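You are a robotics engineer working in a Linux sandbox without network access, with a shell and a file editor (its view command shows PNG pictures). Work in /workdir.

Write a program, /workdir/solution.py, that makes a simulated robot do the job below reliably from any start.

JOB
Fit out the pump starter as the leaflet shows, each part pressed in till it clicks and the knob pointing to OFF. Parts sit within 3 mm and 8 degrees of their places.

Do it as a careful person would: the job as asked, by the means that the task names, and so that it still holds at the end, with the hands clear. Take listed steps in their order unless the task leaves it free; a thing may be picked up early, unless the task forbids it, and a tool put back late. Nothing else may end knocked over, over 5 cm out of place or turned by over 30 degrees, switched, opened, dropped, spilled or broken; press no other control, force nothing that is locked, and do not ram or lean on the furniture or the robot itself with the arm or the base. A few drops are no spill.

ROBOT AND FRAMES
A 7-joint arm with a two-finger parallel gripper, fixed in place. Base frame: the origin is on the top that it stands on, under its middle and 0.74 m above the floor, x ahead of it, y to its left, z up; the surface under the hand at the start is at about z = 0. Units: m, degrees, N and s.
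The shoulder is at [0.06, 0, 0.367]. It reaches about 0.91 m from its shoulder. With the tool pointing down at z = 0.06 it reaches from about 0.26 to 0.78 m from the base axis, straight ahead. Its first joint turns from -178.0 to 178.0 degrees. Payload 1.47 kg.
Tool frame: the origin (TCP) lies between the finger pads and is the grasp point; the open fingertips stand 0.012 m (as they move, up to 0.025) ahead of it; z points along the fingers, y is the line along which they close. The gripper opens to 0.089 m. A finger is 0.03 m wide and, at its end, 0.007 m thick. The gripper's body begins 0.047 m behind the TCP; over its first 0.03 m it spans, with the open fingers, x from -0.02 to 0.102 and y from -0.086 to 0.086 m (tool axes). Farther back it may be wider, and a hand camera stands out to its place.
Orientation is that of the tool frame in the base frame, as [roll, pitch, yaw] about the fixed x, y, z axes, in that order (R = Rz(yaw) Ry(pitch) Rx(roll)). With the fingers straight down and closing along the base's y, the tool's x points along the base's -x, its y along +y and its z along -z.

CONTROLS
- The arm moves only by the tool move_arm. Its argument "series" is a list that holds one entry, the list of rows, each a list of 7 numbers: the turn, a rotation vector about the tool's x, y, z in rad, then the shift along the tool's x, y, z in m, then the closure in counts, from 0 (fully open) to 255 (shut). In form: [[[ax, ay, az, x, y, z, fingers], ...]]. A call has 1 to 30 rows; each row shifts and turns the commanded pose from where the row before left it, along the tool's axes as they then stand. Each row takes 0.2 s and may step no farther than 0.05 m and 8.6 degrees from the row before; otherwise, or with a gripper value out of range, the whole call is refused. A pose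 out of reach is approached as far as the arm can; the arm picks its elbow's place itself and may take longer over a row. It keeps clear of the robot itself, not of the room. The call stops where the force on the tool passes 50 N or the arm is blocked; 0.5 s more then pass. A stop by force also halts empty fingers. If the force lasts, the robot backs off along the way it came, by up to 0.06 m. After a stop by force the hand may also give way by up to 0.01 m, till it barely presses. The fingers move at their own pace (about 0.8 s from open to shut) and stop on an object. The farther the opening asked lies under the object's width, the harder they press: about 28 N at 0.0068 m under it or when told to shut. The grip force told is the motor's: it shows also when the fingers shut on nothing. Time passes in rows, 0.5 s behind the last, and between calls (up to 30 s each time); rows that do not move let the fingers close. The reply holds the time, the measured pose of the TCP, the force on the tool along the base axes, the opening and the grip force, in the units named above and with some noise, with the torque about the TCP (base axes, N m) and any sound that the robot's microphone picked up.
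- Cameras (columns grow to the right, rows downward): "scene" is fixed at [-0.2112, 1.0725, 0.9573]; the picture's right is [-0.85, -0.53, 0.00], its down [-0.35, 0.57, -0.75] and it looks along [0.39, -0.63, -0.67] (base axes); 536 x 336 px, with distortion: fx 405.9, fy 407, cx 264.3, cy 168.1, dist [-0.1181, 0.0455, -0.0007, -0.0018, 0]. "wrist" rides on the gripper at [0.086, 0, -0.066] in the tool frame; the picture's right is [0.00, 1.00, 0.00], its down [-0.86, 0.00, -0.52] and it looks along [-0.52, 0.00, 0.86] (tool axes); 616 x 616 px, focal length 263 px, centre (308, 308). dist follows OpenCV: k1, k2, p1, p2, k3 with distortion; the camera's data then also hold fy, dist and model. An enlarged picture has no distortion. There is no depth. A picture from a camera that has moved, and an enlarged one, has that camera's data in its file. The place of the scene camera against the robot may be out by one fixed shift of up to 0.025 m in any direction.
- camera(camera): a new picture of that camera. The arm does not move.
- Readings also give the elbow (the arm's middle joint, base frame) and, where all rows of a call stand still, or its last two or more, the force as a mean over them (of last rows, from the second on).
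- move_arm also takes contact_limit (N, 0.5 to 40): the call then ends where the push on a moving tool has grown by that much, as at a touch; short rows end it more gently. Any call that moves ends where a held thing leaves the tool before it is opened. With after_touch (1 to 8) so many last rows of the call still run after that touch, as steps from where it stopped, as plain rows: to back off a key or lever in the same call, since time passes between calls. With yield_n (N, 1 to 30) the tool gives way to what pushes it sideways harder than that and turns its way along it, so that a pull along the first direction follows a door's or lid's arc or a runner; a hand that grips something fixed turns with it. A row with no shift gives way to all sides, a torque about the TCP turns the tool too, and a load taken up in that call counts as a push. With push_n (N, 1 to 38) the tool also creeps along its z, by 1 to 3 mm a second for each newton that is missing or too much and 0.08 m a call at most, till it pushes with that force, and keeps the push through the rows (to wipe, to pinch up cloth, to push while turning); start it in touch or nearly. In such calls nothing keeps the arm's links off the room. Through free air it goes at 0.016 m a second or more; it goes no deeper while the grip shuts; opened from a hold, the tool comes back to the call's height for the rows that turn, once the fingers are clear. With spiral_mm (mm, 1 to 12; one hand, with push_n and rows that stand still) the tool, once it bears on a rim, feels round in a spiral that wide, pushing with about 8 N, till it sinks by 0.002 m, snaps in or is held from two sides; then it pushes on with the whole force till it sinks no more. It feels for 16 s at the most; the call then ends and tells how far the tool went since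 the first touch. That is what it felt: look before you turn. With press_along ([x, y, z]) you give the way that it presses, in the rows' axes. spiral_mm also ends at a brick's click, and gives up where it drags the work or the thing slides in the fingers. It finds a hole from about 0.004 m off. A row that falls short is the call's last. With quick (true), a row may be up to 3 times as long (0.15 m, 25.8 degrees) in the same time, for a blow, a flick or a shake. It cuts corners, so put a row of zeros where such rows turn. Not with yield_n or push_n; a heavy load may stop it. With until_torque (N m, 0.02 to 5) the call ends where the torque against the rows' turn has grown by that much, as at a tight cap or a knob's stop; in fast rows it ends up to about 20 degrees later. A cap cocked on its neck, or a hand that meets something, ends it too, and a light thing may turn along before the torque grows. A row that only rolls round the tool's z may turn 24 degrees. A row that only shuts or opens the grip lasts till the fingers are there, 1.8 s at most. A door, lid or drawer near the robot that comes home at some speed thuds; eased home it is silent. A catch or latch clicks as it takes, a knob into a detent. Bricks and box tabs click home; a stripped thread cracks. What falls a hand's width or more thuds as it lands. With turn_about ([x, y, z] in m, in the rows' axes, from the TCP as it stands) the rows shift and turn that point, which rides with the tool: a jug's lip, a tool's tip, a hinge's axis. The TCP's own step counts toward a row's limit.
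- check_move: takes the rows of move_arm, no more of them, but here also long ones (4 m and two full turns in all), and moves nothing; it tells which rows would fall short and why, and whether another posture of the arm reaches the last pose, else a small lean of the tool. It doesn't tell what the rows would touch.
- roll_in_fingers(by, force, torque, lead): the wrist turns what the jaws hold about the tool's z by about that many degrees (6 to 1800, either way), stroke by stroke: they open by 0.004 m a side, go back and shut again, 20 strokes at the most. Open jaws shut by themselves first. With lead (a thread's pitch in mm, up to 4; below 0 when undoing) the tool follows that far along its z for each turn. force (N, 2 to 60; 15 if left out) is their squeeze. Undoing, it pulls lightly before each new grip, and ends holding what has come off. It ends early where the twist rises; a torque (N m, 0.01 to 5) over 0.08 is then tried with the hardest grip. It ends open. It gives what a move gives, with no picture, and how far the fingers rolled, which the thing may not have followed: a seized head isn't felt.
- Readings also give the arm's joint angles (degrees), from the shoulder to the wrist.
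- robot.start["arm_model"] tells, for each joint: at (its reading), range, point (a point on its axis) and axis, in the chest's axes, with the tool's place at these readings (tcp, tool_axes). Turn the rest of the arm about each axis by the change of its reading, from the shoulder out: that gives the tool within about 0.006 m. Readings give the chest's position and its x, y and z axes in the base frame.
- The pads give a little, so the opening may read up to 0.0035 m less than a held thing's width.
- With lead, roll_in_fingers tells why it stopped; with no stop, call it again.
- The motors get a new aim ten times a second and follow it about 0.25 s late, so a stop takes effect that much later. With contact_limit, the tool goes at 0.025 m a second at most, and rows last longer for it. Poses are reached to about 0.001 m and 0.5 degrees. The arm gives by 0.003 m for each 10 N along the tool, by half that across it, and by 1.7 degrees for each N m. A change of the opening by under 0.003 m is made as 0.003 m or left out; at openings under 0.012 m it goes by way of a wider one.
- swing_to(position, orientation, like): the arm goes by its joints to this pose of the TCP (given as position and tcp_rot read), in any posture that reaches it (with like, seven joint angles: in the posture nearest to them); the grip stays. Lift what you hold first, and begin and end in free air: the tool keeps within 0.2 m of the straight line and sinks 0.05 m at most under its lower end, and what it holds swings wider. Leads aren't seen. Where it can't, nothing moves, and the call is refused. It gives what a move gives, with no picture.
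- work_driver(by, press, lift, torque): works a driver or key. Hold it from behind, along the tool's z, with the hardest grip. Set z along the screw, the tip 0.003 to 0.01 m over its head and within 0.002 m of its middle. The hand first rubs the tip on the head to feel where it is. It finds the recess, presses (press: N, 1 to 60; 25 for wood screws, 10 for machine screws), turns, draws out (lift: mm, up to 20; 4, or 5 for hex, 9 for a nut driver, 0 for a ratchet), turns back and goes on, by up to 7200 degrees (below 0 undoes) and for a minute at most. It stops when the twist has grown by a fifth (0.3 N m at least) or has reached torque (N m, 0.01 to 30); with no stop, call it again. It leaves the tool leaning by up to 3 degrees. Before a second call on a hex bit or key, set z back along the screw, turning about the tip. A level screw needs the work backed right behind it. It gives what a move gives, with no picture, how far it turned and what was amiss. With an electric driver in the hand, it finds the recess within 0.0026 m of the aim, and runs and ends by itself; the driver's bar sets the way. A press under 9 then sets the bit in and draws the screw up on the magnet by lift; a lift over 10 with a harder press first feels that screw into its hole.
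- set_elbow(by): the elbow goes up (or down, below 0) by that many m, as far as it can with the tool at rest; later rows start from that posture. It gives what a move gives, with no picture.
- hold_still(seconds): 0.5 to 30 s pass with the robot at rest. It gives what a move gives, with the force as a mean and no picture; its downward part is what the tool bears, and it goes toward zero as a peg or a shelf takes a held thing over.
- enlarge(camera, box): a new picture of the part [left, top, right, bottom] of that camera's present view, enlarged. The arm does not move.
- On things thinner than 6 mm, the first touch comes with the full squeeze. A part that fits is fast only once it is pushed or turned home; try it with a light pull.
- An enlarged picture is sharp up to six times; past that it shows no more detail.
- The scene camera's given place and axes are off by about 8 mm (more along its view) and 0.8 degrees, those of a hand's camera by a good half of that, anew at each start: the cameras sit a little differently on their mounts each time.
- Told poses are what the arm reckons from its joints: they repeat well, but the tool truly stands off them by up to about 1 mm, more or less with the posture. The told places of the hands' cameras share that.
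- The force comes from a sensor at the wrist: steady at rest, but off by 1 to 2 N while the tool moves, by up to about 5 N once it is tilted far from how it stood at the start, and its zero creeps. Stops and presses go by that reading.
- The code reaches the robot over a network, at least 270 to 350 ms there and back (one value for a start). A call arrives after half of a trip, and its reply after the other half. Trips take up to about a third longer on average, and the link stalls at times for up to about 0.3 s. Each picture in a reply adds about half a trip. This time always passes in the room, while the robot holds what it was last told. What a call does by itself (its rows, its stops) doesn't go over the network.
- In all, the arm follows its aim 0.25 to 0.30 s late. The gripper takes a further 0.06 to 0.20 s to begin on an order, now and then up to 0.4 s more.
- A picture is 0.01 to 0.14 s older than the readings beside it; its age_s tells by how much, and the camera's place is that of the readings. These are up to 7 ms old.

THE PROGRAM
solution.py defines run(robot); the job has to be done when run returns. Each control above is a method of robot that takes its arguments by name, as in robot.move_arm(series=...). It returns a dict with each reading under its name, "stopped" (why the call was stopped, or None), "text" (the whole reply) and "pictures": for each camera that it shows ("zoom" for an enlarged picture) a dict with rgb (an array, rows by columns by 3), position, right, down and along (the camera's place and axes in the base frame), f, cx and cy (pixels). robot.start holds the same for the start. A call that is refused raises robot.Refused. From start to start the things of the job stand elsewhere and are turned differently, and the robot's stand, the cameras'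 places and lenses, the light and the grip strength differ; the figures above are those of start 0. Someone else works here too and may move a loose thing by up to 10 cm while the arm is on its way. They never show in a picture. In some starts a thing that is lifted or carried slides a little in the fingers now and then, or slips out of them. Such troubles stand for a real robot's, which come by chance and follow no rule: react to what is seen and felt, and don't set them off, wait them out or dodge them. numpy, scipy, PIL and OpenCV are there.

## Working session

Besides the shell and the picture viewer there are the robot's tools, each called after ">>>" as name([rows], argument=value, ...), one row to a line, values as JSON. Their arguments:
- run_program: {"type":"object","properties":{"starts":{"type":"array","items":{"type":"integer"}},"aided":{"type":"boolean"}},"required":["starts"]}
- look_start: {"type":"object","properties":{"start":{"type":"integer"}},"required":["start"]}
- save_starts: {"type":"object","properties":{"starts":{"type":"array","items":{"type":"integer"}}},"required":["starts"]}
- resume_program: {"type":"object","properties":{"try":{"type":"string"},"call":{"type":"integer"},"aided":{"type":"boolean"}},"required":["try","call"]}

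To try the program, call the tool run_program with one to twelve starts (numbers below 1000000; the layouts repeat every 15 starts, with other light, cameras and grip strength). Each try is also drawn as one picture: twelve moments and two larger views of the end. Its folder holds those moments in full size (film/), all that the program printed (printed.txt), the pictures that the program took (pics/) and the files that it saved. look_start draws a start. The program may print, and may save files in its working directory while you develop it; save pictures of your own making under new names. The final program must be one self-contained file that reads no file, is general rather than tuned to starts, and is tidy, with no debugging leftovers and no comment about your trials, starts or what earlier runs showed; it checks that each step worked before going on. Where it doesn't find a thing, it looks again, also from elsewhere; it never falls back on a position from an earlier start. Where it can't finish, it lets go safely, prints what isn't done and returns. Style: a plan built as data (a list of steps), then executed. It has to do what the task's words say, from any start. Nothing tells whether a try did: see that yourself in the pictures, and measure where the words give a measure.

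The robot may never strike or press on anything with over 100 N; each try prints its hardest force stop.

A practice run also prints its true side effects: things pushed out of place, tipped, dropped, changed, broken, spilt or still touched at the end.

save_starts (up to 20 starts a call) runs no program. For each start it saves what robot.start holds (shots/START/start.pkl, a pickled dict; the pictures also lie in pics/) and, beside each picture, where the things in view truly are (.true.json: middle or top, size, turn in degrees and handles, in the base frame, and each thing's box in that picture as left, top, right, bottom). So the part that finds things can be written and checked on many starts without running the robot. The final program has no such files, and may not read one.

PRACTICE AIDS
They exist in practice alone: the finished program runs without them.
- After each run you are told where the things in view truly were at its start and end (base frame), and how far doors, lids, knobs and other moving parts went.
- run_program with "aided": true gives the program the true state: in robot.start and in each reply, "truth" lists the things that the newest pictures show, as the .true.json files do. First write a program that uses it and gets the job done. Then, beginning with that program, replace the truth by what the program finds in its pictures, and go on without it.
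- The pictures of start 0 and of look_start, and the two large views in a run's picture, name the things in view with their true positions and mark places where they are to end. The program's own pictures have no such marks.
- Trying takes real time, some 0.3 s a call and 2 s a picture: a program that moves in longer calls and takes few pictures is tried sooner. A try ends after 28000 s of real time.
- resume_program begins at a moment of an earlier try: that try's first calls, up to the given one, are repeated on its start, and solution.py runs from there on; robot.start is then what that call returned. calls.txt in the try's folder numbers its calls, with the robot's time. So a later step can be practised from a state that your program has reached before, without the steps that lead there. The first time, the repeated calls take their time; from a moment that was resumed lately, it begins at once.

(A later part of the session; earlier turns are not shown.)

```bash
cd /workdir/src; cat g_room.py
```

```text
# ---------------------------------------------------------------------------------------------
# Keeping clear of things
# ---------------------------------------------------------------------------------------------

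class Setback(Exception):
    """Something did not go as planned; the step may be tried again."""


class Chart:
    """Which cells of the bench were last seen bare, and which held something unknown."""
    CLUTTER_HEIGHT = 0.06

    def __init__(self):
        self.grid = Grid(4 * MM)
        self.bare, self.taken = np.zeros(self.grid.shape, bool), np.zeros(self.grid.shape, bool)
        self.to_clutter = np.ones(self.grid.shape)

    def update(self, view, bench, things):
        rgb = self.grid.rectify(view, 0, things)
        seen = ndimage.binary_erosion(rgb.any(2), iterations=2)
        bare = paint_maps(rgb, bench)["bench"] > 0.25
        steep = np.linalg.norm(self.grid.xy - view.eye[:2], axis=2) < 0.7 * view.eye[2]
        taken = seen & ndimage.binary_opening(~bare, np.ones((2, 2))) & (steep | ~self.bare)
        self.bare, self.taken = (self.bare | seen & bare) & ~taken, (self.taken & ~(seen & bare)) | taken
        self.measure()

    def explain(self, shape, frame):
        """What was charted round a thing that is now known is that thing."""
        middle = carry(frame, shape.middle)
        self.taken &= np.linalg.norm(self.grid.xy - middle[:2], axis=2) > 1.6 * shape.radius
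        self.measure()

    def measure(self):
        if self.taken.any():
            self.to_clutter = ndimage.distance_transform_edt(~self.taken) * self.grid.pitch


class Room:
    """The bench, its clutter, and a box or a cylinder round each solid of the known things."""
    SIGHT = 0.2

    def __init__(self, things, chart):
        self.things, self.chart = things, chart

    def distance(self, points):
        """How far each point keeps from the things and the clutter."""
        over = np.maximum(points[:, 2] - Chart.CLUTTER_HEIGHT, 0)
        gap = np.hypot(self.chart.to_clutter[self.chart.grid.cells(points)], over)
        for shape, frame in self.things:
            local = carry(inverse(frame), points)
            near = np.flatnonzero(((local > shape.low - self.SIGHT) & (local < shape.high + self.SIGHT)).all(1))
            for solid in shape.solids if len(near) else ():
                low, high = solid.corners.min(0), solid.corners.max(0)
                out = np.abs(local[near] - (low + high) / 2) - (high - low) / 2
                rounding = (high - low)[0] / 2 * solid.turned
                side = np.hypot(*np.maximum(out[:, :2] + rounding, 0).T) - rounding
                gap[near] = np.minimum(gap[near], np.hypot(np.maximum(side, 0), np.maximum(out[:, 2], 0)))
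        return gap

    def clearance(self, balls):
        """How far each ball (x, y, z, radius) keeps from everything, the bench included."""
        gap = self.distance(balls[..., :3].reshape(-1, 3)).reshape(balls.shape[:-1])
        return np.minimum(gap, balls[..., 2] + MM) - balls[..., 3]


def placed(balls, tools):
    """Balls that ride with the tool, at each of these poses."""
    centres = balls[:, :3] @ tools[:, :3, :3].transpose(0, 2, 1) + tools[:, None, :3, 3]
    return np.concatenate([centres, np.broadcast_to(balls[:, 3:], (*centres.shape[:2], 1))], 2)


def load_balls(shape, frame):
    """Balls on the box round a thing that has this pose."""
    pitch = max(shape.radius / 4.5, 0.012)
    marks = [np.linspace(a, b, int((b - a) / pitch) + 2) for a, b in zip(shape.low + pitch / 4, shape.high - pitch / 4)]
    points = np.array([p for p in itertools.product(*marks) if any(v in (m[0], m[-1]) for v, m in zip(p, marks))])
    return np.c_[carry(frame, points), np.full(len(points), pitch / 3)]


@dataclass
class Reach:
    """A way of bringing the tool down to a pose, from a hover above it."""
    tool: np.ndarray
    hover: np.ndarray
    posture: np.ndarray
    opening: float
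    cost: float


TUCKED = [(-35, 0, 125, 0, 80), (-10, 0, 110, 0, 80)]  # joints two to six with the hand high and close in


def shortest_path(lengths):
    """The nodes on the way from node 0 to node 1, if there is one; a length of 0 means no link."""
    before = csgraph.dijkstra(lengths, indices=0, return_predecessors=True)[1]
    path = [1] if before[1] >= 0 else []
    while path and path[0]:
        path.insert(0, before[path[0]])
    return path


class Navigator:
    """Finds postures, approaches and routes in a room."""

    def __init__(self, chain, room):
        self.chain, self.room = chain, room

    def strain(self, q):
        """A cost for postures near a joint's end or with the elbow swung aside."""
        spare = np.degrees(np.minimum(q - self.chain.low, self.chain.high - q))
        return (ramp(spare, 28, 0) ** 2).sum(1) + np.abs(q[:, 2])

    def reaches(self, tools, opening, rise, slack=2 * MM, loads=None, slants=(0, 0.5, 1)):
        """For each tool pose its best Reach, or None.

        The fingers may come within slack of things. loads are the balls of what is held at each pose.
        """
        tools = np.array(tools)
        best = [None] * len(tools)
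        hand = hand_balls(opening)
        least = np.where(np.arange(len(hand)) < FINGER_BALLS, slack, 6 * MM)
        q, reached = np.zeros((len(tools), 7)), (self.room.clearance(placed(hand, tools)) > least).all(1)
        if reached.any():
            q[reached], reached[reached.copy()] = self.chain.solve(tools[reached])
        for slant in slants:
            todo = [k for k in np.flatnonzero(reached) if best[k] is None]
            if not todo:
                break
            ways = (1 - slant) * Z - slant * tools[todo, :3, 2]
            stages = np.repeat(tools[todo][None], 5, 0)
            stages[..., :3, 3] += np.multiply.outer([0, 0.15, 0.4, 0.7, 1], ways * rise / ways[:, 2:].clip(0.6))
            q_hover, ok = self.chain.solve(stages[-1], q[todo], 16)
            spare = self.room.clearance(placed(hand, stages.reshape(-1, 4, 4))).reshape(5, len(todo), -1) - least
            if loads is not None:
                lifts = np.pad(stages[..., :3, 3] - tools[todo, :3, 3], ((0, 0), (0, 0), (0, 1)))
                gaps = self.room.clearance(loads[todo] + lifts[:, :, None])
                ok &= (gaps[1:] >= np.minimum(gaps[0], 3 * MM) - 0.1 * MM).all((0, 2))
            arm = np.minimum(*[self.room.clearance(self.chain.arm_balls(p)).min(1) for p in (q[todo], q_hover)])
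            ok &= (spare.min((0, 2)) > 0) & (arm > 0.01) & (np.abs(q_hover - q[todo]).max(1) < 0.7)
            cost = (0.5 * slant + (self.strain(q[todo]) + self.strain(q_hover)) / 2 + ramp(arm, 0.04, 0.01)
                    + ramp(spare[1:, :, :FINGER_BALLS].min((0, 2)), 4 * MM, 0) * 0.5
                    + ramp(spare[..., FINGER_BALLS:].min((0, 2)), 0.015, 0))
            for n in np.flatnonzero(ok):
                best[todo[n]] = Reach(tools[todo[n]], stages[-1, n], q_hover[n], opening, cost[n])
        return best

    def clearance(self, q, balls):
        """The least gap of the hand, its load and the arm, for each posture."""
        hand = self.room.clearance(placed(balls, self.chain.forward(q)[0])).min(1)
        return np.minimum(hand, self.room.clearance(self.chain.arm_balls(q)).min(1))

    def detours(self, q):
        """Postures that lead from this one up into free air."""
        tool = self.chain.forward(q[None])[0][0]
        out = (tool[:3, 3] - SHOULDER) * [1, 1, 0]
        inward = -unit(out) * (np.linalg.norm(out) - 0.36)
        goals = [shifted(tool, z * Z + share * inward) for z, share in ((0.04, 0), (0.09, 0.15), (0.17, 0.4))]
        lifted, reached = self.chain.solve(goals, q, 24)
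        return np.vstack([lifted[reached], *[np.r_[q[0] + q[2], np.radians(arm), q[6]] for arm in TUCKED]])

    def route(self, start, goal, balls, margin=0.016):
        """Postures that lead to the goal, with each leg between them free."""
        ends = np.array([start, goal])
        places, gaps = self.chain.forward(ends)[0][:, :3, 3], self.clearance(ends, balls)
        nodes = np.vstack([ends, np.vstack([self.detours(q) for q in ends]).clip(self.chain.low, self.chain.high)])

        def spare(q):
            """The room to spare at each posture. Less is asked near an end that is cramped itself."""
            away = np.linalg.norm(self.chain.forward(q)[0][:, None, :3, 3] - places, axis=2)
            return self.clearance(q, balls) - np.minimum((gaps - 2 * MM + 0.1 * away).min(1), margin)

        @cache
        def spare_between(a, b):
            return spare(np.linspace(nodes[a], nodes[b], int(np.abs(nodes[a] - nodes[b]).max() / 0.03) + 2)).min()

        for more, least in ((0, 0), (90, 0), (0, -0.6 * margin)):
            scattered = RANDOM.choice(nodes, more) + RANDOM.normal(0, [0.25, 0.2, 0.05, 0.2, 0.2, 0.3, 0.5], (more, 7))
            nodes = np.vstack([nodes, scattered.clip(self.chain.low, self.chain.high)])
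            usable = spare(nodes) > least
            lengths = (np.abs(nodes[:, None] - nodes).max(2) + 0.1) * np.outer(usable, usable)
            while path := shortest_path(lengths):
                blocked = next((leg for leg in zip(path, path[1:]) if spare_between(*leg) <= least), None)
                if not blocked:
                    return nodes[path[1:]]
                lengths[blocked] = lengths[blocked[::-1]] = 0
        raise Setback("there is no free way for the arm")

    def viewpoints(self, camera, target, distance, balls):
        """Free tool poses from which the hand camera sees the target: (pose, posture, cost)."""
        sight = turn(Y, -10) @ Z
        leans = (-35, -15, 10, 30, 50, 65)
        rots = np.array([tool_axes(turn(Z, a) @ Y, lean) for a in range(0, 360, 20) for lean in leans])
        tools = np.array([pose(target - rot @ (distance * sight + camera[:3, 3]), rot) for rot in rots])
        q, ok = self.chain.solve(tools)
        ok &= self.clearance(q, balls) > 0.035
        cost = self.strain(q) + np.abs(np.resize(leans, len(q)) - 10) / 25
        return [(tools[k], q[k], cost[k]) for k in np.flatnonzero(ok)]


# ---------------------------------------------------------------------------------------------
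# Choosing grips and moves
# ---------------------------------------------------------------------------------------------

@dataclass
class Grip:
    """A way of taking a part; hold is the part's pose in the tool's frame once the jaws are shut."""
    source: np.ndarray
    hold: np.ndarray
    width: float
    pick: Reach
    cost: float


@dataclass
class Move:
    """A grip, and the pose in which the part is to be left."""
    grip: Grip
    target: np.ndarray
    place: Reach
    cost: float
    to_seat: bool = False


def face_points(kind, axis):
    """Points on the plane midway between the two faces that the jaws bear on."""
    _, low, high = kind.grips[axis]
    marks = [[0] if k == axis else np.linspace(-0.45, 0.45, 9) * (high - low)[k] for k in range(3)]
    return np.array(list(itertools.product(*marks))) + (low + high) / 2


def pad_cover(points, width):
    """The share of such points, given in the tool's frame, that the pads cover."""
    tip, x, z = tip_lead(width), points[..., 0], points[..., 2]
    depth = np.minimum(PAD_HALF - np.abs(x), np.minimum(tip - z, z - tip + PAD_LENGTH))
    return ramp(depth, 0, 4 * MM).mean(-1) * (depth.max(-1) > 3 * MM)


def best_hold(kind, axis, rot, floors):
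    """Where the pads bear best on a part when the tool is turned by rot in the part's frame.

    floors are (direction, height) pairs that the fingertips must stay above. Gives the part's
    pose in the tool's frame and the share of the part's face that is covered.
    """
    width, face = kind.grips[axis][0], face_points(kind, axis)
    tip, middle = tip_lead(width), face.mean(0)
    places = np.array(list(itertools.product(np.arange(-16, 17), [0], np.arange(-10, 44, 0.5)))) * MM
    ok = places[:, 2] + ((kind.shape.corners - middle) @ rot)[:, 2].min() > -0.036
    for (up, height), side in itertools.product(floors, (-PAD_HALF, PAD_HALF)):
        ok &= (middle + ([side, 0, tip] - places) @ rot.T) @ up >= height
    if not ok.any():
        return np.eye(4), 0.0
    places = places[ok]
    cover = pad_cover(places[:, None] + (face - middle) @ rot, width)
    k = (cover - 12 * np.abs(places[:, 0]) - 3 * np.abs(places[:, 2] - tip + 0.015) - (cover == 0)).argmax()
    return pose(places[k] - rot.T @ middle, rot.T), cover[k]


def nearest_axis(v):
    k = np.abs(v).argmax()
    return np.eye(3)[k] * np.sign(v[k])


TIP_FLOOR = 2.3 * MM


def bench_floor(kind, up, lift=0.0):
    return up, (kind.shape.corners @ up).min() + TIP_FLOOR + lift


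def level_closings(kind, up):
    return [(axis, sign * np.eye(3)[axis]) for axis in kind.grips if abs(up[axis]) < 0.5 for sign in (1, -1)]


@dataclass
class Seating:
    """A hold with which a part can be put home, and the hand's way there."""
    hold: np.ndarray
    width: float
    place: Reach
    cost: float


@dataclass
class Planner:
    """Chooses the next move for a part, in a room that holds everything else."""
    navigator: Navigator
    posture: np.ndarray
    kind: Kind
    frame: np.ndarray
    seat: np.ndarray
    known_seatings: list = field(default_factory=list)

    GAP, SEAT_GAP, RISE = 0.014, 0.008, 0.05
    LEAN_COSTS = {0: 0, 12: 0.1, 25: 0.4, 38: 0.9, -12: 0.4, -25: 1.2, -38: 2}  # a low camera judges depth badly
    SKEWS = ([(0, 0)], [(0, -15), (0, 15), (-12, 0), (12, 0)],  # degrees out of level, and round the upright
             [*itertools.product((-15, 15), (-15, 15)), (0, -28), (0, 28), (-24, 0), (24, 0)],
             [*itertools.product((-20, 20), (-28, 28)), (0, -38), (0, 38), (-40, 0), (40, 0)])

    @property
    def up(self):
        """The part's axis that points upward."""
        return nearest_axis(self.frame[2, :3])

    @property
    def upright(self):
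        return self.up @ self.kind.up > 0.5

    def step_on(self):
        """To the seat if it stands upright, else stand it up."""
        return self.seat_move() if self.upright else self.bench_move(self.tipping_grips())

    def next_move(self):
        """A step on; failing that, a move to a roomier place."""
        return (self.step_on() or self.move_aside(self.is_handy) or (self.upright and self.seat_move(np.inf))
                or self.move_aside(lambda frame: True))

    def move_aside(self, is_handy):
        return self.bench_move([(grip, self.up) for grip in self.loose_grips()], is_handy)

    def is_handy(self, frame):
        """Whether the part, left in that pose, could be taken a step further."""
        return bool(replace(self, frame=frame).step_on())

    def picks(self, tools, width):
        loads = np.array([load_balls(self.kind.shape, self.frame)] * len(tools))
        found = self.navigator.reaches(tools, width + self.GAP, self.RISE, loads=loads)
        return found if any(found) else self.navigator.reaches(tools, width + self.SEAT_GAP, self.RISE, MM, loads)

    def travel(self, pick, place):
        return 0.12 * np.abs(pick.posture - self.posture).max() + 0.2 * np.abs(place.posture - pick.posture).max()

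    def seatings(self):
        """The holds that suit the seat, the best first; each is as deep as the socket allows."""
        kind, found = self.kind, self.known_seatings
        if found:
            return found
        for (axis, closing), lean in itertools.product(level_closings(kind, kind.up), self.LEAN_COSTS):
            width, rot = kind.grips[axis][0], tool_axes(closing, lean, kind.up)
            for tips in kind.tips + np.array([0, 2, 4]):
                hold, cover = best_hold(kind, axis, rot, [(kind.up, tips * MM)])
                holds = [hold @ pose(rot=turn(kind.up, twist)) for twist in kind.twists if axis == 0 or not twist]
                places = self.navigator.reaches([self.seat @ inverse(h) for h in holds], width + self.SEAT_GAP,
                                                (kind.travel + kind.headroom) * MM, 0.2 * MM, slants=(0,))
                cost = self.LEAN_COSTS[lean] + kind.dislike(closing) + (tips - kind.tips) / 20
                found += [Seating(h, width, place, cost + place.cost + abs(twist) / 100)
                          for h, twist, place in zip(holds, kind.twists, places) if place and cover]
                if any(places):
                    break
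        found.sort(key=lambda s: s.cost)
        return found

    def seat_move(self, slack=1.3):
        """The best move to the seat, with a hold that costs at most slack more than the best of all."""
        kind, moves = self.kind, []
        sources = [f for f in (self.frame @ pose(rot=a) for a in kind.alike) if f[2, :3] @ kind.up > 0.9]
        for seating in self.seatings() if sources else ():
            if seating.cost > min([self.seatings()[0].cost + slack] + [m.cost - 0.1 for m in moves]):
                break
            picks = self.picks([source @ inverse(seating.hold) for source in sources], seating.width)
            moves += [Move(Grip(source, seating.hold, seating.width, pick, pick.cost), self.seat, seating.place,
                           seating.cost + pick.cost + self.travel(pick, seating.place), to_seat=True)
                      for source, pick in zip(sources, picks) if pick]
        return min(moves, key=lambda m: m.cost, default=None)

    def press_reach(self):
        """How to set the fingertips on the top of a part that stands in its socket."""
        kind, up = self.kind, self.kind.up
        top = up * ((kind.shape.solids[0] if kind.straddle else kind.shape).corners @ up).max()
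        closings = [X, -X] if kind.straddle else [turn(up, a) @ X for a in range(0, 360, 30)]
        for leans in ((0,), (-15, 15), (-30, 30)):
            tools = [self.seat @ pose(top, tool_axes(closing, lean, up))
                     @ pose([PAD_HALF * np.sign(lean), 0, -tip_lead(kind.straddle)])
                     for closing in closings for lean in leans]
            found = self.navigator.reaches(tools, kind.straddle, kind.travel * MM + 0.025, 0.2 * MM, slants=(0,))
            if any(found):
                return min(filter(None, found), key=lambda reach: reach.cost + self.travel(reach, reach))
        raise Setback("there is no room to press on it")

    def tipping_grips(self):
        """Ways of taking the part so that a quarter turn of the hand raises its top: (grip, new upward axis)."""
        kind, grips = self.kind, []
        for (axis, closing), tip in itertools.product(level_closings(kind, self.up), (-90, 90)):
            new_up, width = nearest_axis(turn(closing, -tip) @ self.up), kind.grips[axis][0]
            if (new_up - self.up) @ kind.up < 0.5:
                continue
            floors = [bench_floor(kind, self.up), bench_floor(kind, new_up)]
            holds = [best_hold(kind, axis, tool_axes(closing, lean, self.up), floors)
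                     for lean in range(-45, 71, 5) if -45 <= lean + tip <= 70]
            picks = self.picks([self.frame @ inverse(hold) for hold, _ in holds], width)
            grips += [(Grip(self.frame, hold, width, pick, pick.cost + 0.5 * (1 - cover)), new_up)
                      for (hold, cover), pick in zip(holds, picks) if pick and cover]
        return grips

    def loose_grips(self):
        """Ways of taking the part just to carry it. Jaws that come askew turn it as they shut."""
        kind, grips, plain = self.kind, [], {}
        leans = (-48, -36, -24, -12, 0, 12, 24, 36, 48, 60)
        lifts = np.array([0, 6] if kind.shape.lowest(self.frame) < 3 * MM else [0, 3, 6, 10, 15, 21]) * MM
        for (axis, closing), lean, lift in itertools.product(level_closings(kind, self.up), leans, lifts):
            hold, cover = best_hold(kind, axis, tool_axes(closing, lean, self.up), [bench_floor(kind, self.up, lift)])
            across = hold[:3, :3] @ np.cross(self.up, closing)
            plain.setdefault(axis, []).extend(shifted(hold, across * s * MM) for s in (0, -9, 9) if cover)
        for skews in self.SKEWS:
            for axis, skew in itertools.product(plain, skews):
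                grips += self.skewed_grips(axis, plain[axis], *skew)
            if min((grip.cost for grip in grips), default=np.inf) < 2.2:
                break
        return grips

    def skewed_grips(self, axis, holds, tilt, twist):
        face, width = face_points(self.kind, axis), self.kind.grips[axis][0]
        middle, across = face.mean(0), np.cross(self.up, np.eye(3)[axis])
        rot = turn(self.up, twist) @ turn(across, tilt)
        skew = pose(middle - rot @ middle, rot)
        span = np.ptp(carry(inverse(skew), face)[:, axis]) + width * rot[axis, axis] if tilt or twist else width
        span = max(min(span, width + 0.02), width)
        if span + self.SEAT_GAP > OPENINGS[-1] or not holds:
            return []
        tools = np.array([self.frame @ skew @ inverse(hold) for hold in holds])
        tips = placed(hand_balls(span + self.GAP)[:FINGER_BALLS], tools)
        tools[:, 2, 3] += np.maximum(TIP_FLOOR - MM - (tips[..., 2] - tips[..., 3]).min(1), 0)
        shut = [inverse(tool) @ self.frame @ skew for tool in tools]
        shut = [shifted(hold, -Y * carry(hold, middle)[1]) for hold in shut]
        covers = [pad_cover(carry(hold, face), width) for hold in shut]
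        upset = 0.9 * self.kind.shape.radius * (abs(tilt) + abs(twist))
        return [Grip(self.frame, hold, width, pick,
                     pick.cost + upset + 1.5 * (1 - cover) + angle_between(tool[:3, 2], -Z) / 60)
                for tool, hold, cover, pick in zip(tools, shut, covers, self.picks(tools, span))
                if pick and cover > 0.2]

    def free_spots(self, elsewhere):
        """Bare places on the bench where the hand can come straight down, the handiest first."""
        room, shape = self.navigator.room, self.kind.shape
        grid, here = room.chart.grid, carry(self.frame, shape.middle)[:2]
        bare = room.chart.bare | (np.linalg.norm(grid.xy - here, axis=2) < 2.2 * shape.radius) & ~room.chart.taken
        spots, edge = grid.xy[::4, ::4], ndimage.distance_transform_edt(bare)[::4, ::4] * grid.pitch
        out, away = (np.linalg.norm(spots - at, axis=2) for at in (SHOULDER[:2], here))
        good = (edge > shape.radius + 0.01) & (out > 0.26) & (out < 0.62) & (away >= 0.05 * elsewhere)
        spots, edge, away = spots[good], edge[good], away[good]
        low, middle, high = (room.distance(np.c_[spots, np.full(len(spots), z)]) for z in (0.005, 0.1, 0.2))
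        edge, headroom = np.minimum(edge, low), np.minimum(middle, high) * (low > shape.radius)
        cost = (2 * away + np.linalg.norm(spots - self.seat[:2, 3], axis=1)
                + ramp(edge, shape.radius + 0.04, shape.radius) + ramp(headroom, 0.1, 0.085))
        chosen = []
        for k in np.argsort(cost):
            if len(chosen) < 12 and headroom[k] > 0.085 and all(np.linalg.norm(spots[k] - s) > 0.06 for s, _ in chosen):
                chosen.append((spots[k], cost[k]))
        return chosen

    def bench_move(self, grips, is_handy=None):
        """The best of these grips with a place on the bench; given a test, another place that passes it."""
        shape, moves = self.kind.shape, []
        spots = self.free_spots(elsewhere=bool(is_handy)) if grips else []
        for grip, up in sorted(grips, key=lambda g: g[0].cost)[:8] if spots else ():
            if moves and grip.cost > min(m.cost for m in moves) - 0.5:
                break
            level = np.array([np.roll(up, 1), np.cross(up, np.roll(up, 1)), up])
            options = [(resting(shape, turn(Z, a) @ level, spot), extra)
                       for spot, extra in spots for a in range(0, 360, 30)]
            places = self.navigator.reaches([target @ inverse(grip.hold) for target, _ in options],
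                                            grip.width + self.GAP, self.RISE, slants=(0,))
            moves += [Move(grip, target, place, grip.cost + extra + place.cost + self.travel(grip.pick, place))
                      for (target, extra), place in zip(options, places) if place]
        moves.sort(key=lambda m: m.cost)
        return next((m for m in moves[:100:5] if not is_handy or is_handy(m.target)), None)
```

```bash
cd /workdir/src; cat j_job.py k_plan.py; cd ../dev; cat trace.py e9.py drop.py ed.py
```

```text
# ---------------------------------------------------------------------------------------------
# The job
# ---------------------------------------------------------------------------------------------

UNMOVED = spread(0.05, 0.05)
JUST_GRIPPED = spread([2, 2, 0.4], [0.5, 0.5, 5])
IN_FINGERS = spread([3, 0.3, 3], [0.5, 8, 0.5])  # along the tool's axes
SLIGHTLY = spread([1, 1, 0.5], [0.15, 0.15, 0.3])
IN_SOCKET = spread([0.5, 0.5, 3], [2, 2, 2])
RIM_FORCE, FULL_FORCE = 9.0, 46.0


class Fitter(Scout):
    """Takes the parts to their seats."""

    def __init__(self, robot):
        super().__init__(robot)
        self.held = self.grip = None

    def planner(self, part, frame=None):
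        return Planner(self.navigator(part), self.hand.posture, part.kind, part.frame if frame is None else frame,
                       self.starter @ part.seat)

    def view_of(self, part, frame):
        shape = part.kind.shape
        return self.hand.look(carry(frame, shape.middle), shape.radius + 0.02, self.screens(part))

    def confirm(self, part, expected):
        """The part's pose from the present view; it has to rest about where it is expected."""
        fit = fit_edges(part.kind.shape, expected, [self.view_of(part, expected)], ON_BENCH, (4, 2, 1, 0.6))
        if fit.agreement < 0.55 or fit.seen < 0.3:
            self.lose(part)
            raise Setback("it is not where it was")
        part.frame = afloat(part.kind.shape, fit.frame)
        return part.frame

    def keep_hold(self, hold):
        self.grip.hold, self.load = hold, load_balls(self.held.kind.shape, hold)

    def first_hold(self, part, source):
        """The part's pose in the fingers that have just shut on it, while the bench still bears it."""
        view = self.view_of(part, source)
        shut = view.tool @ self.grip.hold
        if gap_between(source, shut)[1] < 3:
            guesses, leeway = [shifted(shut, (source - shut)[2, 3] * Z)], JUST_GRIPPED
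        else:
            guesses, leeway = [nudged(source, step_between(source, shut) * k / 3) for k in range(4)], spread(3, 6)
        fits = [fit_edges(part.kind.shape, guess, [view], leeway, (3, 1.5, 0.7)) for guess in guesses]
        fit = max(fits, key=lambda f: f.agreement)
        if fit.agreement > 0.45:
            self.keep_hold(inverse(view.tool) @ fit.frame)

    def is_holding(self):
        return self.held is not None and self.hand.opening > self.grip.width - 5 * MM

    def keep_grip(self):
        if not self.is_holding():
            raise Setback("it has slipped out of the fingers")

    def check_hold(self):
        """See that the part is still in the fingers, and follow it if it has slid."""
        hand, part = self.hand, self.held
        self.keep_grip()
        view, shape = self.view_of(part, hand.tool @ self.grip.hold), part.kind.shape
        expected, axes = view.tool @ self.grip.hold, view.tool[:3, :3]
        stay = fit_edges(shape, expected, [view], UNMOVED, (0.7,))
        if stay.agreement > 0.85:
            return
        pivots = [view.tool @ pose(rot=turn(Y, a)) @ self.grip.hold for a in (0, -8, 8)]
        fits = [fit_edges(shape, raised(guess, -drop * MM), [view], IN_FINGERS, (3, 1.5, 0.7), axes=axes)
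                for guess in pivots for drop in (-4, 0, 4, 8, 12)]
        fit = max(fits, key=lambda f: f.agreement - 10 * gap_between(expected, f.frame)[0])
        if fit.agreement > max(stay.agreement + 0.15, 0.5):
            self.keep_hold(inverse(view.tool) @ fit.frame)
        elif stay.agreement < 0.3:
            raise Setback("it has shifted in the fingers")

    def take(self, part, grip):
        hand = self.hand
        hand.set_fingers(grip.pick.opening)
        self.go(grip.pick.posture)
        source = self.confirm(part, grip.source)
        far, angle = gap_between(source, grip.source)
        if far > 5 * MM or angle > 8:
            raise Setback("it lies a little differently")
        grasp = source @ inverse(grip.source) @ grip.pick.tool
        hover = shifted(grasp, (grip.pick.hover - grip.pick.tool)[:3, 3])
        hand.glide(hover)
        if not hand.glide(grasp, 0.005, contact_limit=8) and gap_between(hand.tool, grasp)[0] > 2.5 * MM:
            hand.glide(hover)
            raise Setback("the fingers met something")
        hand.set_fingers(0)
        skew = math.radians(gap_between(grasp @ grip.hold, source)[1])
        if not -4 * MM < hand.opening - grip.width < 2 * MM + 0.03 * math.sin(skew):
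            hand.set_fingers(grip.pick.opening)
            hand.glide(hover)
            self.lose(part)
            raise Setback("the fingers did not close on it")
        self.held, self.grip = part, replace(grip, source=source, pick=replace(grip.pick, tool=grasp, hover=hover))
        self.keep_hold(grip.hold)
        self.first_hold(part, source)
        part.frame = None
        if not hand.glide(hover, 0.01):
            raise Setback("it did not come up freely")

    def let_go(self, frame, place):
        """Open the fingers on a part that is left in this pose, and rise from it."""
        hand, self.held.frame = self.hand, frame
        self.held, self.load = None, np.zeros((0, 4))
        hand.set_fingers(place.opening)
        hand.glide(shifted(hand.aim, (place.hover - place.tool)[:3, 3]), 0.01)

    def put_down(self, move):
        """Set the held part on the bench, by touch."""
        hand = self.hand
        for _ in range(3):
            self.go(move.place.posture)
            self.check_hold()
            down = move.target @ inverse(self.grip.hold)
            if gap_between(down, move.place.tool)[1] < 5:
                break
            move = self.move_from_hand(move.target)
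            if not move:
                raise Setback("it has turned too far in the fingers")
        if hand.glide(raised(down, 0.03), contact_limit=8) and hand.glide(raised(down, 0.004), 0.005, contact_limit=8):
            hand.glide(raised(down, -0.003), 0.6 * MM, contact_limit=3)
        self.keep_grip()
        self.let_go(move.target, move.place)

    def move_from_hand(self, like):
        """A place on the bench for the held part, where it lies as it does in that pose."""
        planner, hand = self.planner(self.held, like), self.hand
        here = Reach(hand.tool, hand.tool, hand.posture, hand.opening, 0)
        return planner.bench_move([(replace(self.grip, pick=here), planner.up)])

    def socket_of(self, part):
        """The part's seat, as the camera sees the starter from here."""
        hand, seat = self.hand, self.starter @ part.seat
        screens = [(p.kind.shape, p.frame) for p in self.parts if p.frame is not None and p.kind is not COVER_KIND]
        if part.kind is not COVER_KIND:
            screens.append((part.kind.shape, hand.tool @ self.grip.hold))
        view = hand.look(seat[:3, 3], 0.2 if part.kind is COVER_KIND else 0.11, screens)
        fit = fit_edges(STARTER, self.starter, [view], SLIGHTLY, (1.5, 0.8, 0.5))
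        return fit.frame @ part.seat if fit.agreement > 0.6 else seat

    def press(self, home, rim):
        """Push straight down; whether it clicked or bore the full force at its seat.

        While the tool is above the height rim, a light force ends the push.
        """
        hand = self.hand
        rest, clicks, firm = hand.force, hand.clicks, False
        for _ in range(60):
            force, left = hand.force - rest, (hand.tool - home)[2, 3]
            spare = (RIM_FORCE if left > rim else FULL_FORCE) - np.linalg.norm(force)
            firm = spare < 1.5 and abs(left) < 1.5 * MM
            if hand.clicks > clicks or spare < 1.5 or left < -2.5 * MM:
                break
            if not hand.push(np.clip(spare / 3.2, 0.5, 2.5) * MM, force):
                break
        hand.relax()
        return firm or hand.clicks > clicks

    def feel_for_socket(self):
        hand = self.hand
        hand.run_rows([np.zeros(6)] * 5, push_n=10, spiral_mm=3, press_along=(-hand.tool[2, :3]).tolist())
        hand.aim = raised(hand.tool, -0.45 * MM * max(hand.force[2], 0))
        hand.relax()

    def insert(self, move):
        """Bring the held part over its socket and push it in."""
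        hand, part = self.hand, self.held
        travel, clicks = part.kind.travel * MM, hand.clicks
        rim = travel - 2.5 * MM
        self.go(move.place.posture)
        self.check_hold()
        seat = self.starter @ part.seat
        if gap_between(seat @ inverse(self.grip.hold), move.place.tool)[1] > 10:
            raise Setback("it has turned too far in the fingers")
        hand.glide(raised(seat @ inverse(self.grip.hold), (move.place.hover - move.place.tool)[2, 3]))
        for attempt in range(3):
            if not hand.glide(raised(seat @ inverse(self.grip.hold), travel + 5 * MM), 0.005, contact_limit=8):
                break
            self.check_hold()
            seat = self.socket_of(part)
            home = seat @ inverse(self.grip.hold)
            hand.settle(raised(home, travel + 2.5 * MM))
            self.keep_grip()
            self.press(home, rim)
            if attempt and (hand.tool - home)[2, 3] > rim + part.kind.cradle * MM:
                self.feel_for_socket()
                self.press(home, rim)
            self.keep_grip()
            seen = self.seen_in_socket(part) if hand.clicks == clicks else Fit(seat, 1, 1)
            standing = seen.frame if seen.agreement > 0.6 else hand.tool @ self.grip.hold
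            if (standing - seat)[2, 3] < rim + part.kind.cradle * MM:
                part.in_socket, part.pressed = True, hand.clicks > clicks
                return self.let_go(standing, move.place)
        hand.glide(raised(hand.tool, part.kind.headroom * MM))
        raise Setback("it does not find its socket")

    def press_in(self, part):
        """Press with the fingertips on a part that stands in its socket."""
        hand, reach = self.hand, self.planner(part).press_reach()
        hand.set_fingers(reach.opening)
        self.go(reach.posture)
        hand.glide(reach.hover)
        hand.settle(raised(reach.tool, (part.kind.travel + 4) * MM))
        part.pressed |= self.press(reach.tool, (part.kind.travel + 1) * MM)
        hand.glide(reach.hover, 0.01)
        hand.set_fingers(0.06)

    def seen_in_socket(self, part):
        """The Fit of a part that stands somewhere on its way into its socket."""
        seat, shape = self.starter @ part.seat, part.kind.shape
        view = self.view_of(part, seat)
        fits = [fit_edges(shape, raised(seat, z * MM), [view], IN_SOCKET, (2, 1, 0.6))
                for z in np.arange(0, part.kind.travel + 3, 3)]
        return max(fits, key=lambda f: f.agreement)

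    def inspect(self, part):
        """A part is fitted once it has been pressed and is seen at its seat."""
        seat, fit = self.starter @ part.seat, self.seen_in_socket(part)
        far, angle = gap_between(seat, fit.frame)
        part.fitted = part.pressed and fit.agreement > 0.45 and far < 2.5 * MM and angle < 6
        part.frame = seat if part.fitted else fit.frame
        if fit.agreement < 0.4:
            self.lose(part)
            raise Setback("it does not stand in its socket")

    def carry_out(self, part, move):
        self.take(part, move.grip)
        if move.to_seat:
            self.insert(move)
        else:
            self.put_down(move)

    @staticmethod
    def is_apart(part, other, frame):
        """Whether the part in that pose would leave the hand room at the other one."""
        return gap_between(frame, other.frame)[0] > part.kind.shape.radius + 0.1

    def make_room_for(self, part):
        """Put aside the loose part that is in the way of this one."""
        loose = [p for p in self.parts if p is not part and p.frame is not None and not p.in_socket]
        for other in sorted(loose, key=lambda p: gap_between(p.frame, part.frame)[0] - p.kind.shape.radius)[:3]:
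            frame, other.frame = other.frame, None
            helps = self.planner(part).next_move()
            other.frame = frame
            move = helps and self.planner(other).move_aside(partial(self.is_apart, other, part))
            if move:
                return self.carry_out(other, move)
        self.look_round(part)
        raise Setback("there is no way to take it")

    def advance(self, part):
        """Take the part one move nearer to being fitted."""
        if part.in_socket:
            self.press_in(part)
        else:
            move = self.planner(part).next_move()
            self.carry_out(part, move) if move else self.make_room_for(part)
        if part.in_socket:
            self.inspect(part)

    def fit(self, part):
        """Get a part home. One that two presses have not brought home is taken out again."""
        if not part.in_socket:
            self.locate(part)
        presses = 0
        for _ in range(8):
            if part.fitted:
                self.last_views = self.views_of_starter()
                return
            presses = presses + 1 if part.in_socket else 0
            part.in_socket &= presses <= 2 or part.pressed
            self.advance(part)
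        raise Setback("it does not go home")

    def lay_ready(self, part, cover):
        """Move a part if the fitted cover would stand in the way of taking it."""
        self.locate(part)
        frame, cover.frame = cover.frame, self.starter @ cover.seat
        planner = self.planner(part)
        cover.frame = frame
        move = planner.next_move()
        if move is None or move.cost > 3:
            move = self.planner(part).move_aside(planner.is_handy)
            if move:
                self.carry_out(part, move)

    def withdraw(self):
        """Take the open hand up and away from the work."""
        self.hand.set_fingers(OPENINGS[-1])
        if not self.go_and_face(self.starter[:3, 3], 0.38):
            self.hand.glide(raised(self.hand.tool, 0.1))

    def recover(self):
        """After a setback: set down by touch whatever is still in the fingers, and give the part up for lost."""
        hand, part = self.hand, self.held
        if part is None:
            return
        hand.call("hold_still", seconds=1)
        if hand.opening > 4 * MM:
            back = Move(self.grip, self.grip.source, self.grip.pick, 0)
            move = self.move_from_hand(back.target) or back
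            self.go(move.place.posture)
            hand.glide(move.place.hover)
            hand.glide(raised(move.place.tool, -0.01), 0.002, contact_limit=4)
            self.let_go(move.target, move.place)
        else:
            part.frame, self.held, self.load = hand.tool @ self.grip.hold, None, np.zeros((0, 4))
            hand.set_fingers(0.05)
        self.lose(part)

    def stand_down(self):
        """Leave off: lower what is still held till it rests, open the fingers and rise."""
        hand = self.hand
        if self.is_holding():
            hand.glide(raised(hand.tool, -hand.tool[2, 3]), 0.005, contact_limit=4)
            hand.set_fingers(min(hand.opening + 0.01, OPENINGS[-1]))
        hand.glide(raised(hand.tool, 0.08), 0.005, contact_limit=10)


# ---------------------------------------------------------------------------------------------
# The plan
# ---------------------------------------------------------------------------------------------

@dataclass
class Step:
    """A piece of the job. Its action checks its own outcome and raises a Setback if that is amiss."""
    name: str
    action: partial
    tries: int = 3


def make_plan(fitter):
    *inside, cover, knob = fitter.parts
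    return [Step("find the starter", fitter.find_starter),
            Step("calibrate the hand camera", fitter.calibrate),
            Step("find the leaflet and the wall", fitter.find_leaflet),
            Step("survey the bench", fitter.survey),
            *[Step(f"fit the {part.name}", partial(fitter.fit, part), 8) for part in inside],
            Step("lay the knob ready", partial(fitter.lay_ready, knob, cover), 4),
            Step("fit the cover", partial(fitter.fit, cover), 8),
            Step("fit the knob, pointing to OFF", partial(fitter.fit, knob), 8),
            Step("take the hand clear", fitter.withdraw)]


def attempt(name, action):
    """Whether the action went through."""
    try:
        action()
    except Exception as trouble:
        print(f"{name}: {trouble}")
        return False
    return True


def execute(plan, fitter):
    """Carry out the steps in their order, and give back those that are left undone."""
    for k, step in enumerate(plan):
        for _ in range(step.tries):
            if attempt(step.name, step.action):
                break
            if not any(attempt("free the hand", fitter.recover) for _ in range(3)):
                return plan[k:]
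        else:
            return plan[k:]
    return []


def run(robot):
    fitter = Fitter(robot)
    undone = execute(make_plan(fitter), fitter)
    if undone:
        attempt("stand down", fitter.stand_down)
        print("Not done: " + "; ".join(step.name for step in undone) + ".")
    else:
        print("Every part is pressed home and the knob points to OFF.")
import pickle, time, json as _json
from PIL import Image as _Image
TR=open('trace.txt','w')
def log(*a): print(*a,file=TR,flush=True)
def mmdeg(step): return '['+' '.join('%.2f'%v for v in np.r_[step[:3]*1e3,np.degrees(step[3:])])+']'
np.set_printoptions(precision=2,suppress=True,linewidth=200)
class Spy:
    def __init__(self,robot): self.r,self.start,self.Refused,self.n=robot,robot.start,robot.Refused,0
    def __getattr__(self,name):
        def call(**k):
            try: out=getattr(self.r,name)(**k)
            except self.Refused as e: log('   REFUSED',name,e); raise
            self.n+=1;Spy.last=out;Spy.calls=self.n
            if 'position' in out:
                known=('time','position','tcp_rot','force:','ft_torque','gripper_width','finger_force','joint angles','elbow','chest','mean force','joints allow')
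                extra=[l for l in out['text'].split('\n') if l.strip() and not l.startswith(known)]
                extra=[l for l in extra if not l.startswith('heard: snap') and not ('changed by as much' in l and k.get('contact_limit')==3)]
                if extra: log('   #%d t%.0f'%(self.n,out['time']),name,' / '.join(extra).replace('the force on the tool changed by as much as was asked','FORCE').replace("; the commanded pose now lies on the row's line, as far along as the tool got",'')[:260],'F',out['force'])
                if name=='swing_to' and np.abs(np.subtract(out['joint angles'],k['like'])).max()>12: log('   #%d POSTURE'%self.n,np.round(k['like']),out['joint angles'])
            return out
        return call
def wrap(cls,name,after=None,before=None):
    old=getattr(cls,name)
    def new(self,*a,**k):
        if before: before(self,*a,**k)
        out=old(self,*a,**k)
        if after: after(self,out,*a,**k)
        return out
    setattr(cls,name,new)
FITS=[];ALL=[]
_fe=fit_edges
def fit_edges(shape,frame,views,*a,**k):
    fit=_fe(shape,frame,views,*a,**k);ALL.append((shape,frame,views[0],fit));del ALL[:-40];return fit
def keep(tag):
    shape,frame,v,fit=fit_edges.last
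    FITS.append(dict(tag=tag,call=Spy.calls,jpg=cv2.imencode('.jpg',v.rgb,[1,97])[1],f=v.f,centre=v.centre,frame=v.frame,expected=frame,fit=fit.frame,agreement=fit.agreement,part=Spy.part,tool=v.tool,opening=Spy.job.hand.opening))
    return fit,frame
def lean(T): return '%.0f'%math.degrees(math.asin(np.clip(T[2,0],-1,1)))
def spy_on(job):
    Spy.job=job;Spy.part=None;h=job.hand
    def start_adv(s,p):
        k=s.parts.index(p)
        if k!=Spy.part: log('==',p.name,'call',Spy.calls)
        Spy.part=k;CHECK.append((Spy.calls,k,snapshot(s)))
    wrap(Fitter,'advance',before=start_adv);wrap(Fitter,'locate',before=start_adv)
    wrap(Fitter,'lose',before=lambda s,p:log('  LOSE',p.name,'#%d'%Spy.calls,p.frame[:3,3]))
    wrap(Fitter,'make_room_for',before=lambda s,p:log('  MAKE ROOM #%d'%Spy.calls))
    wrap(Fitter,'survey',lambda s,o:log('offset',s.hand.offset*1e3,'mount',mmdeg(s.hand.mount),'starter',s.starter[:3,3]*1e3,'%.1f'%heading(s.starter[:3,0]),'MISSING' if any(p.frame is None for p in s.parts) else '',[p.name for p in s.parts if p.frame is None]))
    wrap(Fitter,'carry_out',before=lambda s,p,m:log(f' move #{Spy.calls} {"SEAT" if m.to_seat else "bench"} {lean(m.grip.pick.tool)}>{lean(m.place.tool)} w{m.grip.width*1e3:.0f} skew{gap_between(m.grip.pick.tool@m.grip.hold,m.grip.source)[1]:.0f} c{m.cost:.1f} from {m.grip.source[:2,3]} to {m.target[:2,3]}'))
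    def after(name,fn):
        old=getattr(Fitter,name)
        def new(self,*a,**k):
            ALL.clear();before=self.grip and self.grip.hold
            try: return old(self,*a,**k)
            finally:
                if ALL: fn(self,before)
        setattr(Fitter,name,new)
    def best(tag):
        fit_edges.last=max(ALL,key=lambda a:a[3].agreement);fit,e=keep(tag);return f'  {tag} #{Spy.calls} a{fit.agreement:.2f} s{fit.seen:.2f}',fit,e
    def world(tag):
        def fn(s,b):
            t,fit,e=best(tag)
            if tag=='inspect': e=s.starter@s.parts[Spy.part].seat
            log(t,mmdeg(step_between(e,fit.frame)))
        return fn
    def hold(tag):
        def fn(s,b):
            a0=ALL[0][3].agreement;t,fit,e=best(tag);log(t,f'a0 {a0:.2f} w{h.opening*1e3:.1f}',mmdeg(step_between(b,s.grip.hold)) if b is not s.grip.hold else 'same')
        return fn
    after('confirm',world('confirm'));after('socket_of',world('starter'));after('seen_in_socket',world('inspect'));after('first_hold',hold('first'));after('check_hold',hold('hold'))
    def pressing(s,home,rim): Spy.home=home;Spy.rest=h.force;Spy.steps=[];log('  press #%d from'%Spy.calls,mmdeg(step_between(home,h.tool)))
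    def pushed(s,o,*a):
        f=h.force-Spy.rest;Spy.steps.append('%.1f:%.0f'%((h.tool-Spy.home)[2,3]*1e3,f[2])+('(%.0f)'%np.hypot(*f[:2]) if np.hypot(*f[:2])>4 else '')+('*' if 'heard' in Spy.last['text'] else ''))
    wrap(Hand,'push',pushed)
    wrap(Fitter,'press',lambda s,o,home,rim:log('    ',*Spy.steps,'->','CLICK' if any('*' in t for t in Spy.steps) else 'none',mmdeg(step_between(home,h.tool)),'F',h.force-Spy.rest),pressing)
CHECK=[];STRAY=[]
def pack(v): return dict(jpg=cv2.imencode('.jpg',v.rgb,[1,98])[1],f=v.f,centre=v.centre,frame=v.frame,tool=v.tool)
_sc=spot_change
def spot_change(views,earlier,starter):
    m=_sc(views,earlier,starter);s=Spy.job
    STRAY.append(dict(call=Spy.calls,part=Spy.part,views=[pack(v) for v in views],earlier=[pack(v) for v in earlier],middle=m,state=snapshot(s),fit=None));log('  CHANGE #%d'%Spy.calls,m if m is None else carry(inverse(starter),m)*1e3);return m
_ft=find_tumbled
def find_tumbled(*a):
    t=time.time();f=_ft(*a);STRAY[-1]['fit']=f.frame;log('  TUMBLED a%.2f s%.2f'%(f.agreement,f.seen),'up',f.frame[2,:3],'%.0fs'%(time.time()-t));return f
def snapshot(s):
    return pickle.dumps(dict(starter=s.starter,leaflet=s.leaflet,bench=s.bench,hand={k:getattr(s.hand,k) for k in ('mount','offset','camera','closure','aim','posture')},parts=[{k:getattr(p,k) for k in ('frame','lost_at','in_socket','pressed','fitted')} for p in s.parts],posts=s.posts,bare=np.packbits(s.chart.bare),taken=np.packbits(s.chart.taken)))
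def revive(s,blob):
    st=pickle.loads(blob);s.starter,s.leaflet,s.bench=st['starter'],st['leaflet'],st['bench'];vars(s.hand).update(st['hand'])
    for p,d in zip(s.parts,st['parts']): vars(p).update(d)
    s.posts=st.get('posts',[])
    sh=s.chart.grid.shape;s.chart.bare,s.chart.taken=[np.unpackbits(st[k])[:sh[0]*sh[1]].reshape(sh).astype(bool) for k in ('bare','taken')];s.chart.measure()
def resumed(robot,run,call):
    first=pickle.load(open(f'/workdir/runs/{run}/first.pkl','rb'));spy=Spy(robot);spy.start=first;spy.n=Spy.calls=call
    s=Fitter(spy);revive(s,[c for c in pickle.load(open(f'/workdir/runs/{run}/check.pkl','rb')) if c[0]==call][-1][2]);s.hand.call('hold_still',seconds=0.5);s.last_views=s.views_of_starter();return s
def save_all(s):
    pickle.dump(STRAY,open('stray.pkl','wb'));pickle.dump(FITS,open('fits.pkl','wb'));pickle.dump(CHECK,open('check.pkl','wb'));pickle.dump(s.hand.robot.start,open('first.pkl','wb'))
RESUME=None
import traceback
def attempt(name, action):
    try: action()
    except Setback as e:
        log('  SETBACK #%d'%Spy.calls,name,e);print(f"{name}: {e}");return False
    except Exception as e:
        log('  CRASH #%d'%Spy.calls,traceback.format_exc());print(f"{name}: CRASH {e}");return False
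    return True
def run(robot):
    Spy.calls=0
    s=resumed(robot,*RESUME) if RESUME else Fitter(Spy(robot))
    spy_on(s)
    try:
        plan=make_plan(s)
        if RESUME: plan=[st for st in plan[4:] if not (isinstance(st.action,partial) and st.action.args[-1].fitted)]
        undone=execute(plan,s)
        if undone: attempt('stand down',s.stand_down)
        log('END undone',[u.name for u in undone],'calls',Spy.calls,'t',Spy.last['time']);print('undone',[u.name for u in undone[:1]])
    finally:
        save_all(s)
DROPPED=set();_ins=Fitter.insert;DRNG=np.random.default_rng()
def _drop(s,move):
    p,h=s.held,s.hand
    if p.name in DROPPED or p.kind is COVER_KIND and not DROP_COVER or DROP_COVER and p.kind not in (COVER_KIND,KNOB_KIND): return _ins(s,move)
    DROPPED.add(p.name);nav=s.navigator()
    for _ in range(300):
        big=p.kind is COVER_KIND
        at=carry(s.starter,[DRNG.uniform(-.1,.1)*(1+big),DRNG.uniform(-.06,.06)*(1+big),0]);T=move.place.hover.copy();T[:3,:3]=turn_by(DRNG.normal(0,.05 if big else .2,3))@turn(Z,DRNG.uniform(-40,40))@T[:3,:3];T[:2,3]=at[:2];T[2,3]+=DRNG.uniform(0,.04)
        q,ok=h.chain.solve([T],move.place.posture)
        if ok[0] and nav.clearance(q,np.vstack([s.balls(),hand_balls(s.grip.width+.02)]))[0]>.01: break
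    else: return _ins(s,move)
    s.go(q[0]);h.set_fingers(s.grip.width+.02);h.set_fingers(0);log('  DROP #%d'%Spy.calls);raise Setback('dropped for practice')
Fitter.insert=_drop
DROP_COVER=False
def sub(f,a,b):
    f='/workdir/src/'+f if '/' not in f else f
    s=open(f).read(); assert s.count(a)==1,(f,a[:60],s.count(a)); open(f,'w').write(s.replace(a,b))
def between(f,a,b,new):
    f='/workdir/src/'+f if '/' not in f else f
    s=open(f).read(); i=s.index(a); j=s.index(b,i+1) if b else len(s); open(f,'w').write(s[:i]+new+s[j:])
```

```bash
cd /workdir/runs; ls | tail -30
```

```text
007_start3
008_start0
008_start3
009_start0
009_start1
009_start2
009_start4
009_start5
009_start6
010_start1
011_start1
012_start1
013_start1
014_start1
015_start1
016_start30
016_start7
016_start8
016_start9
017_start11
017_start12
017_start13
017_start14
017_start32
017_start33
017_start34
017_start37
018_start11
018_start13
018_start9
```

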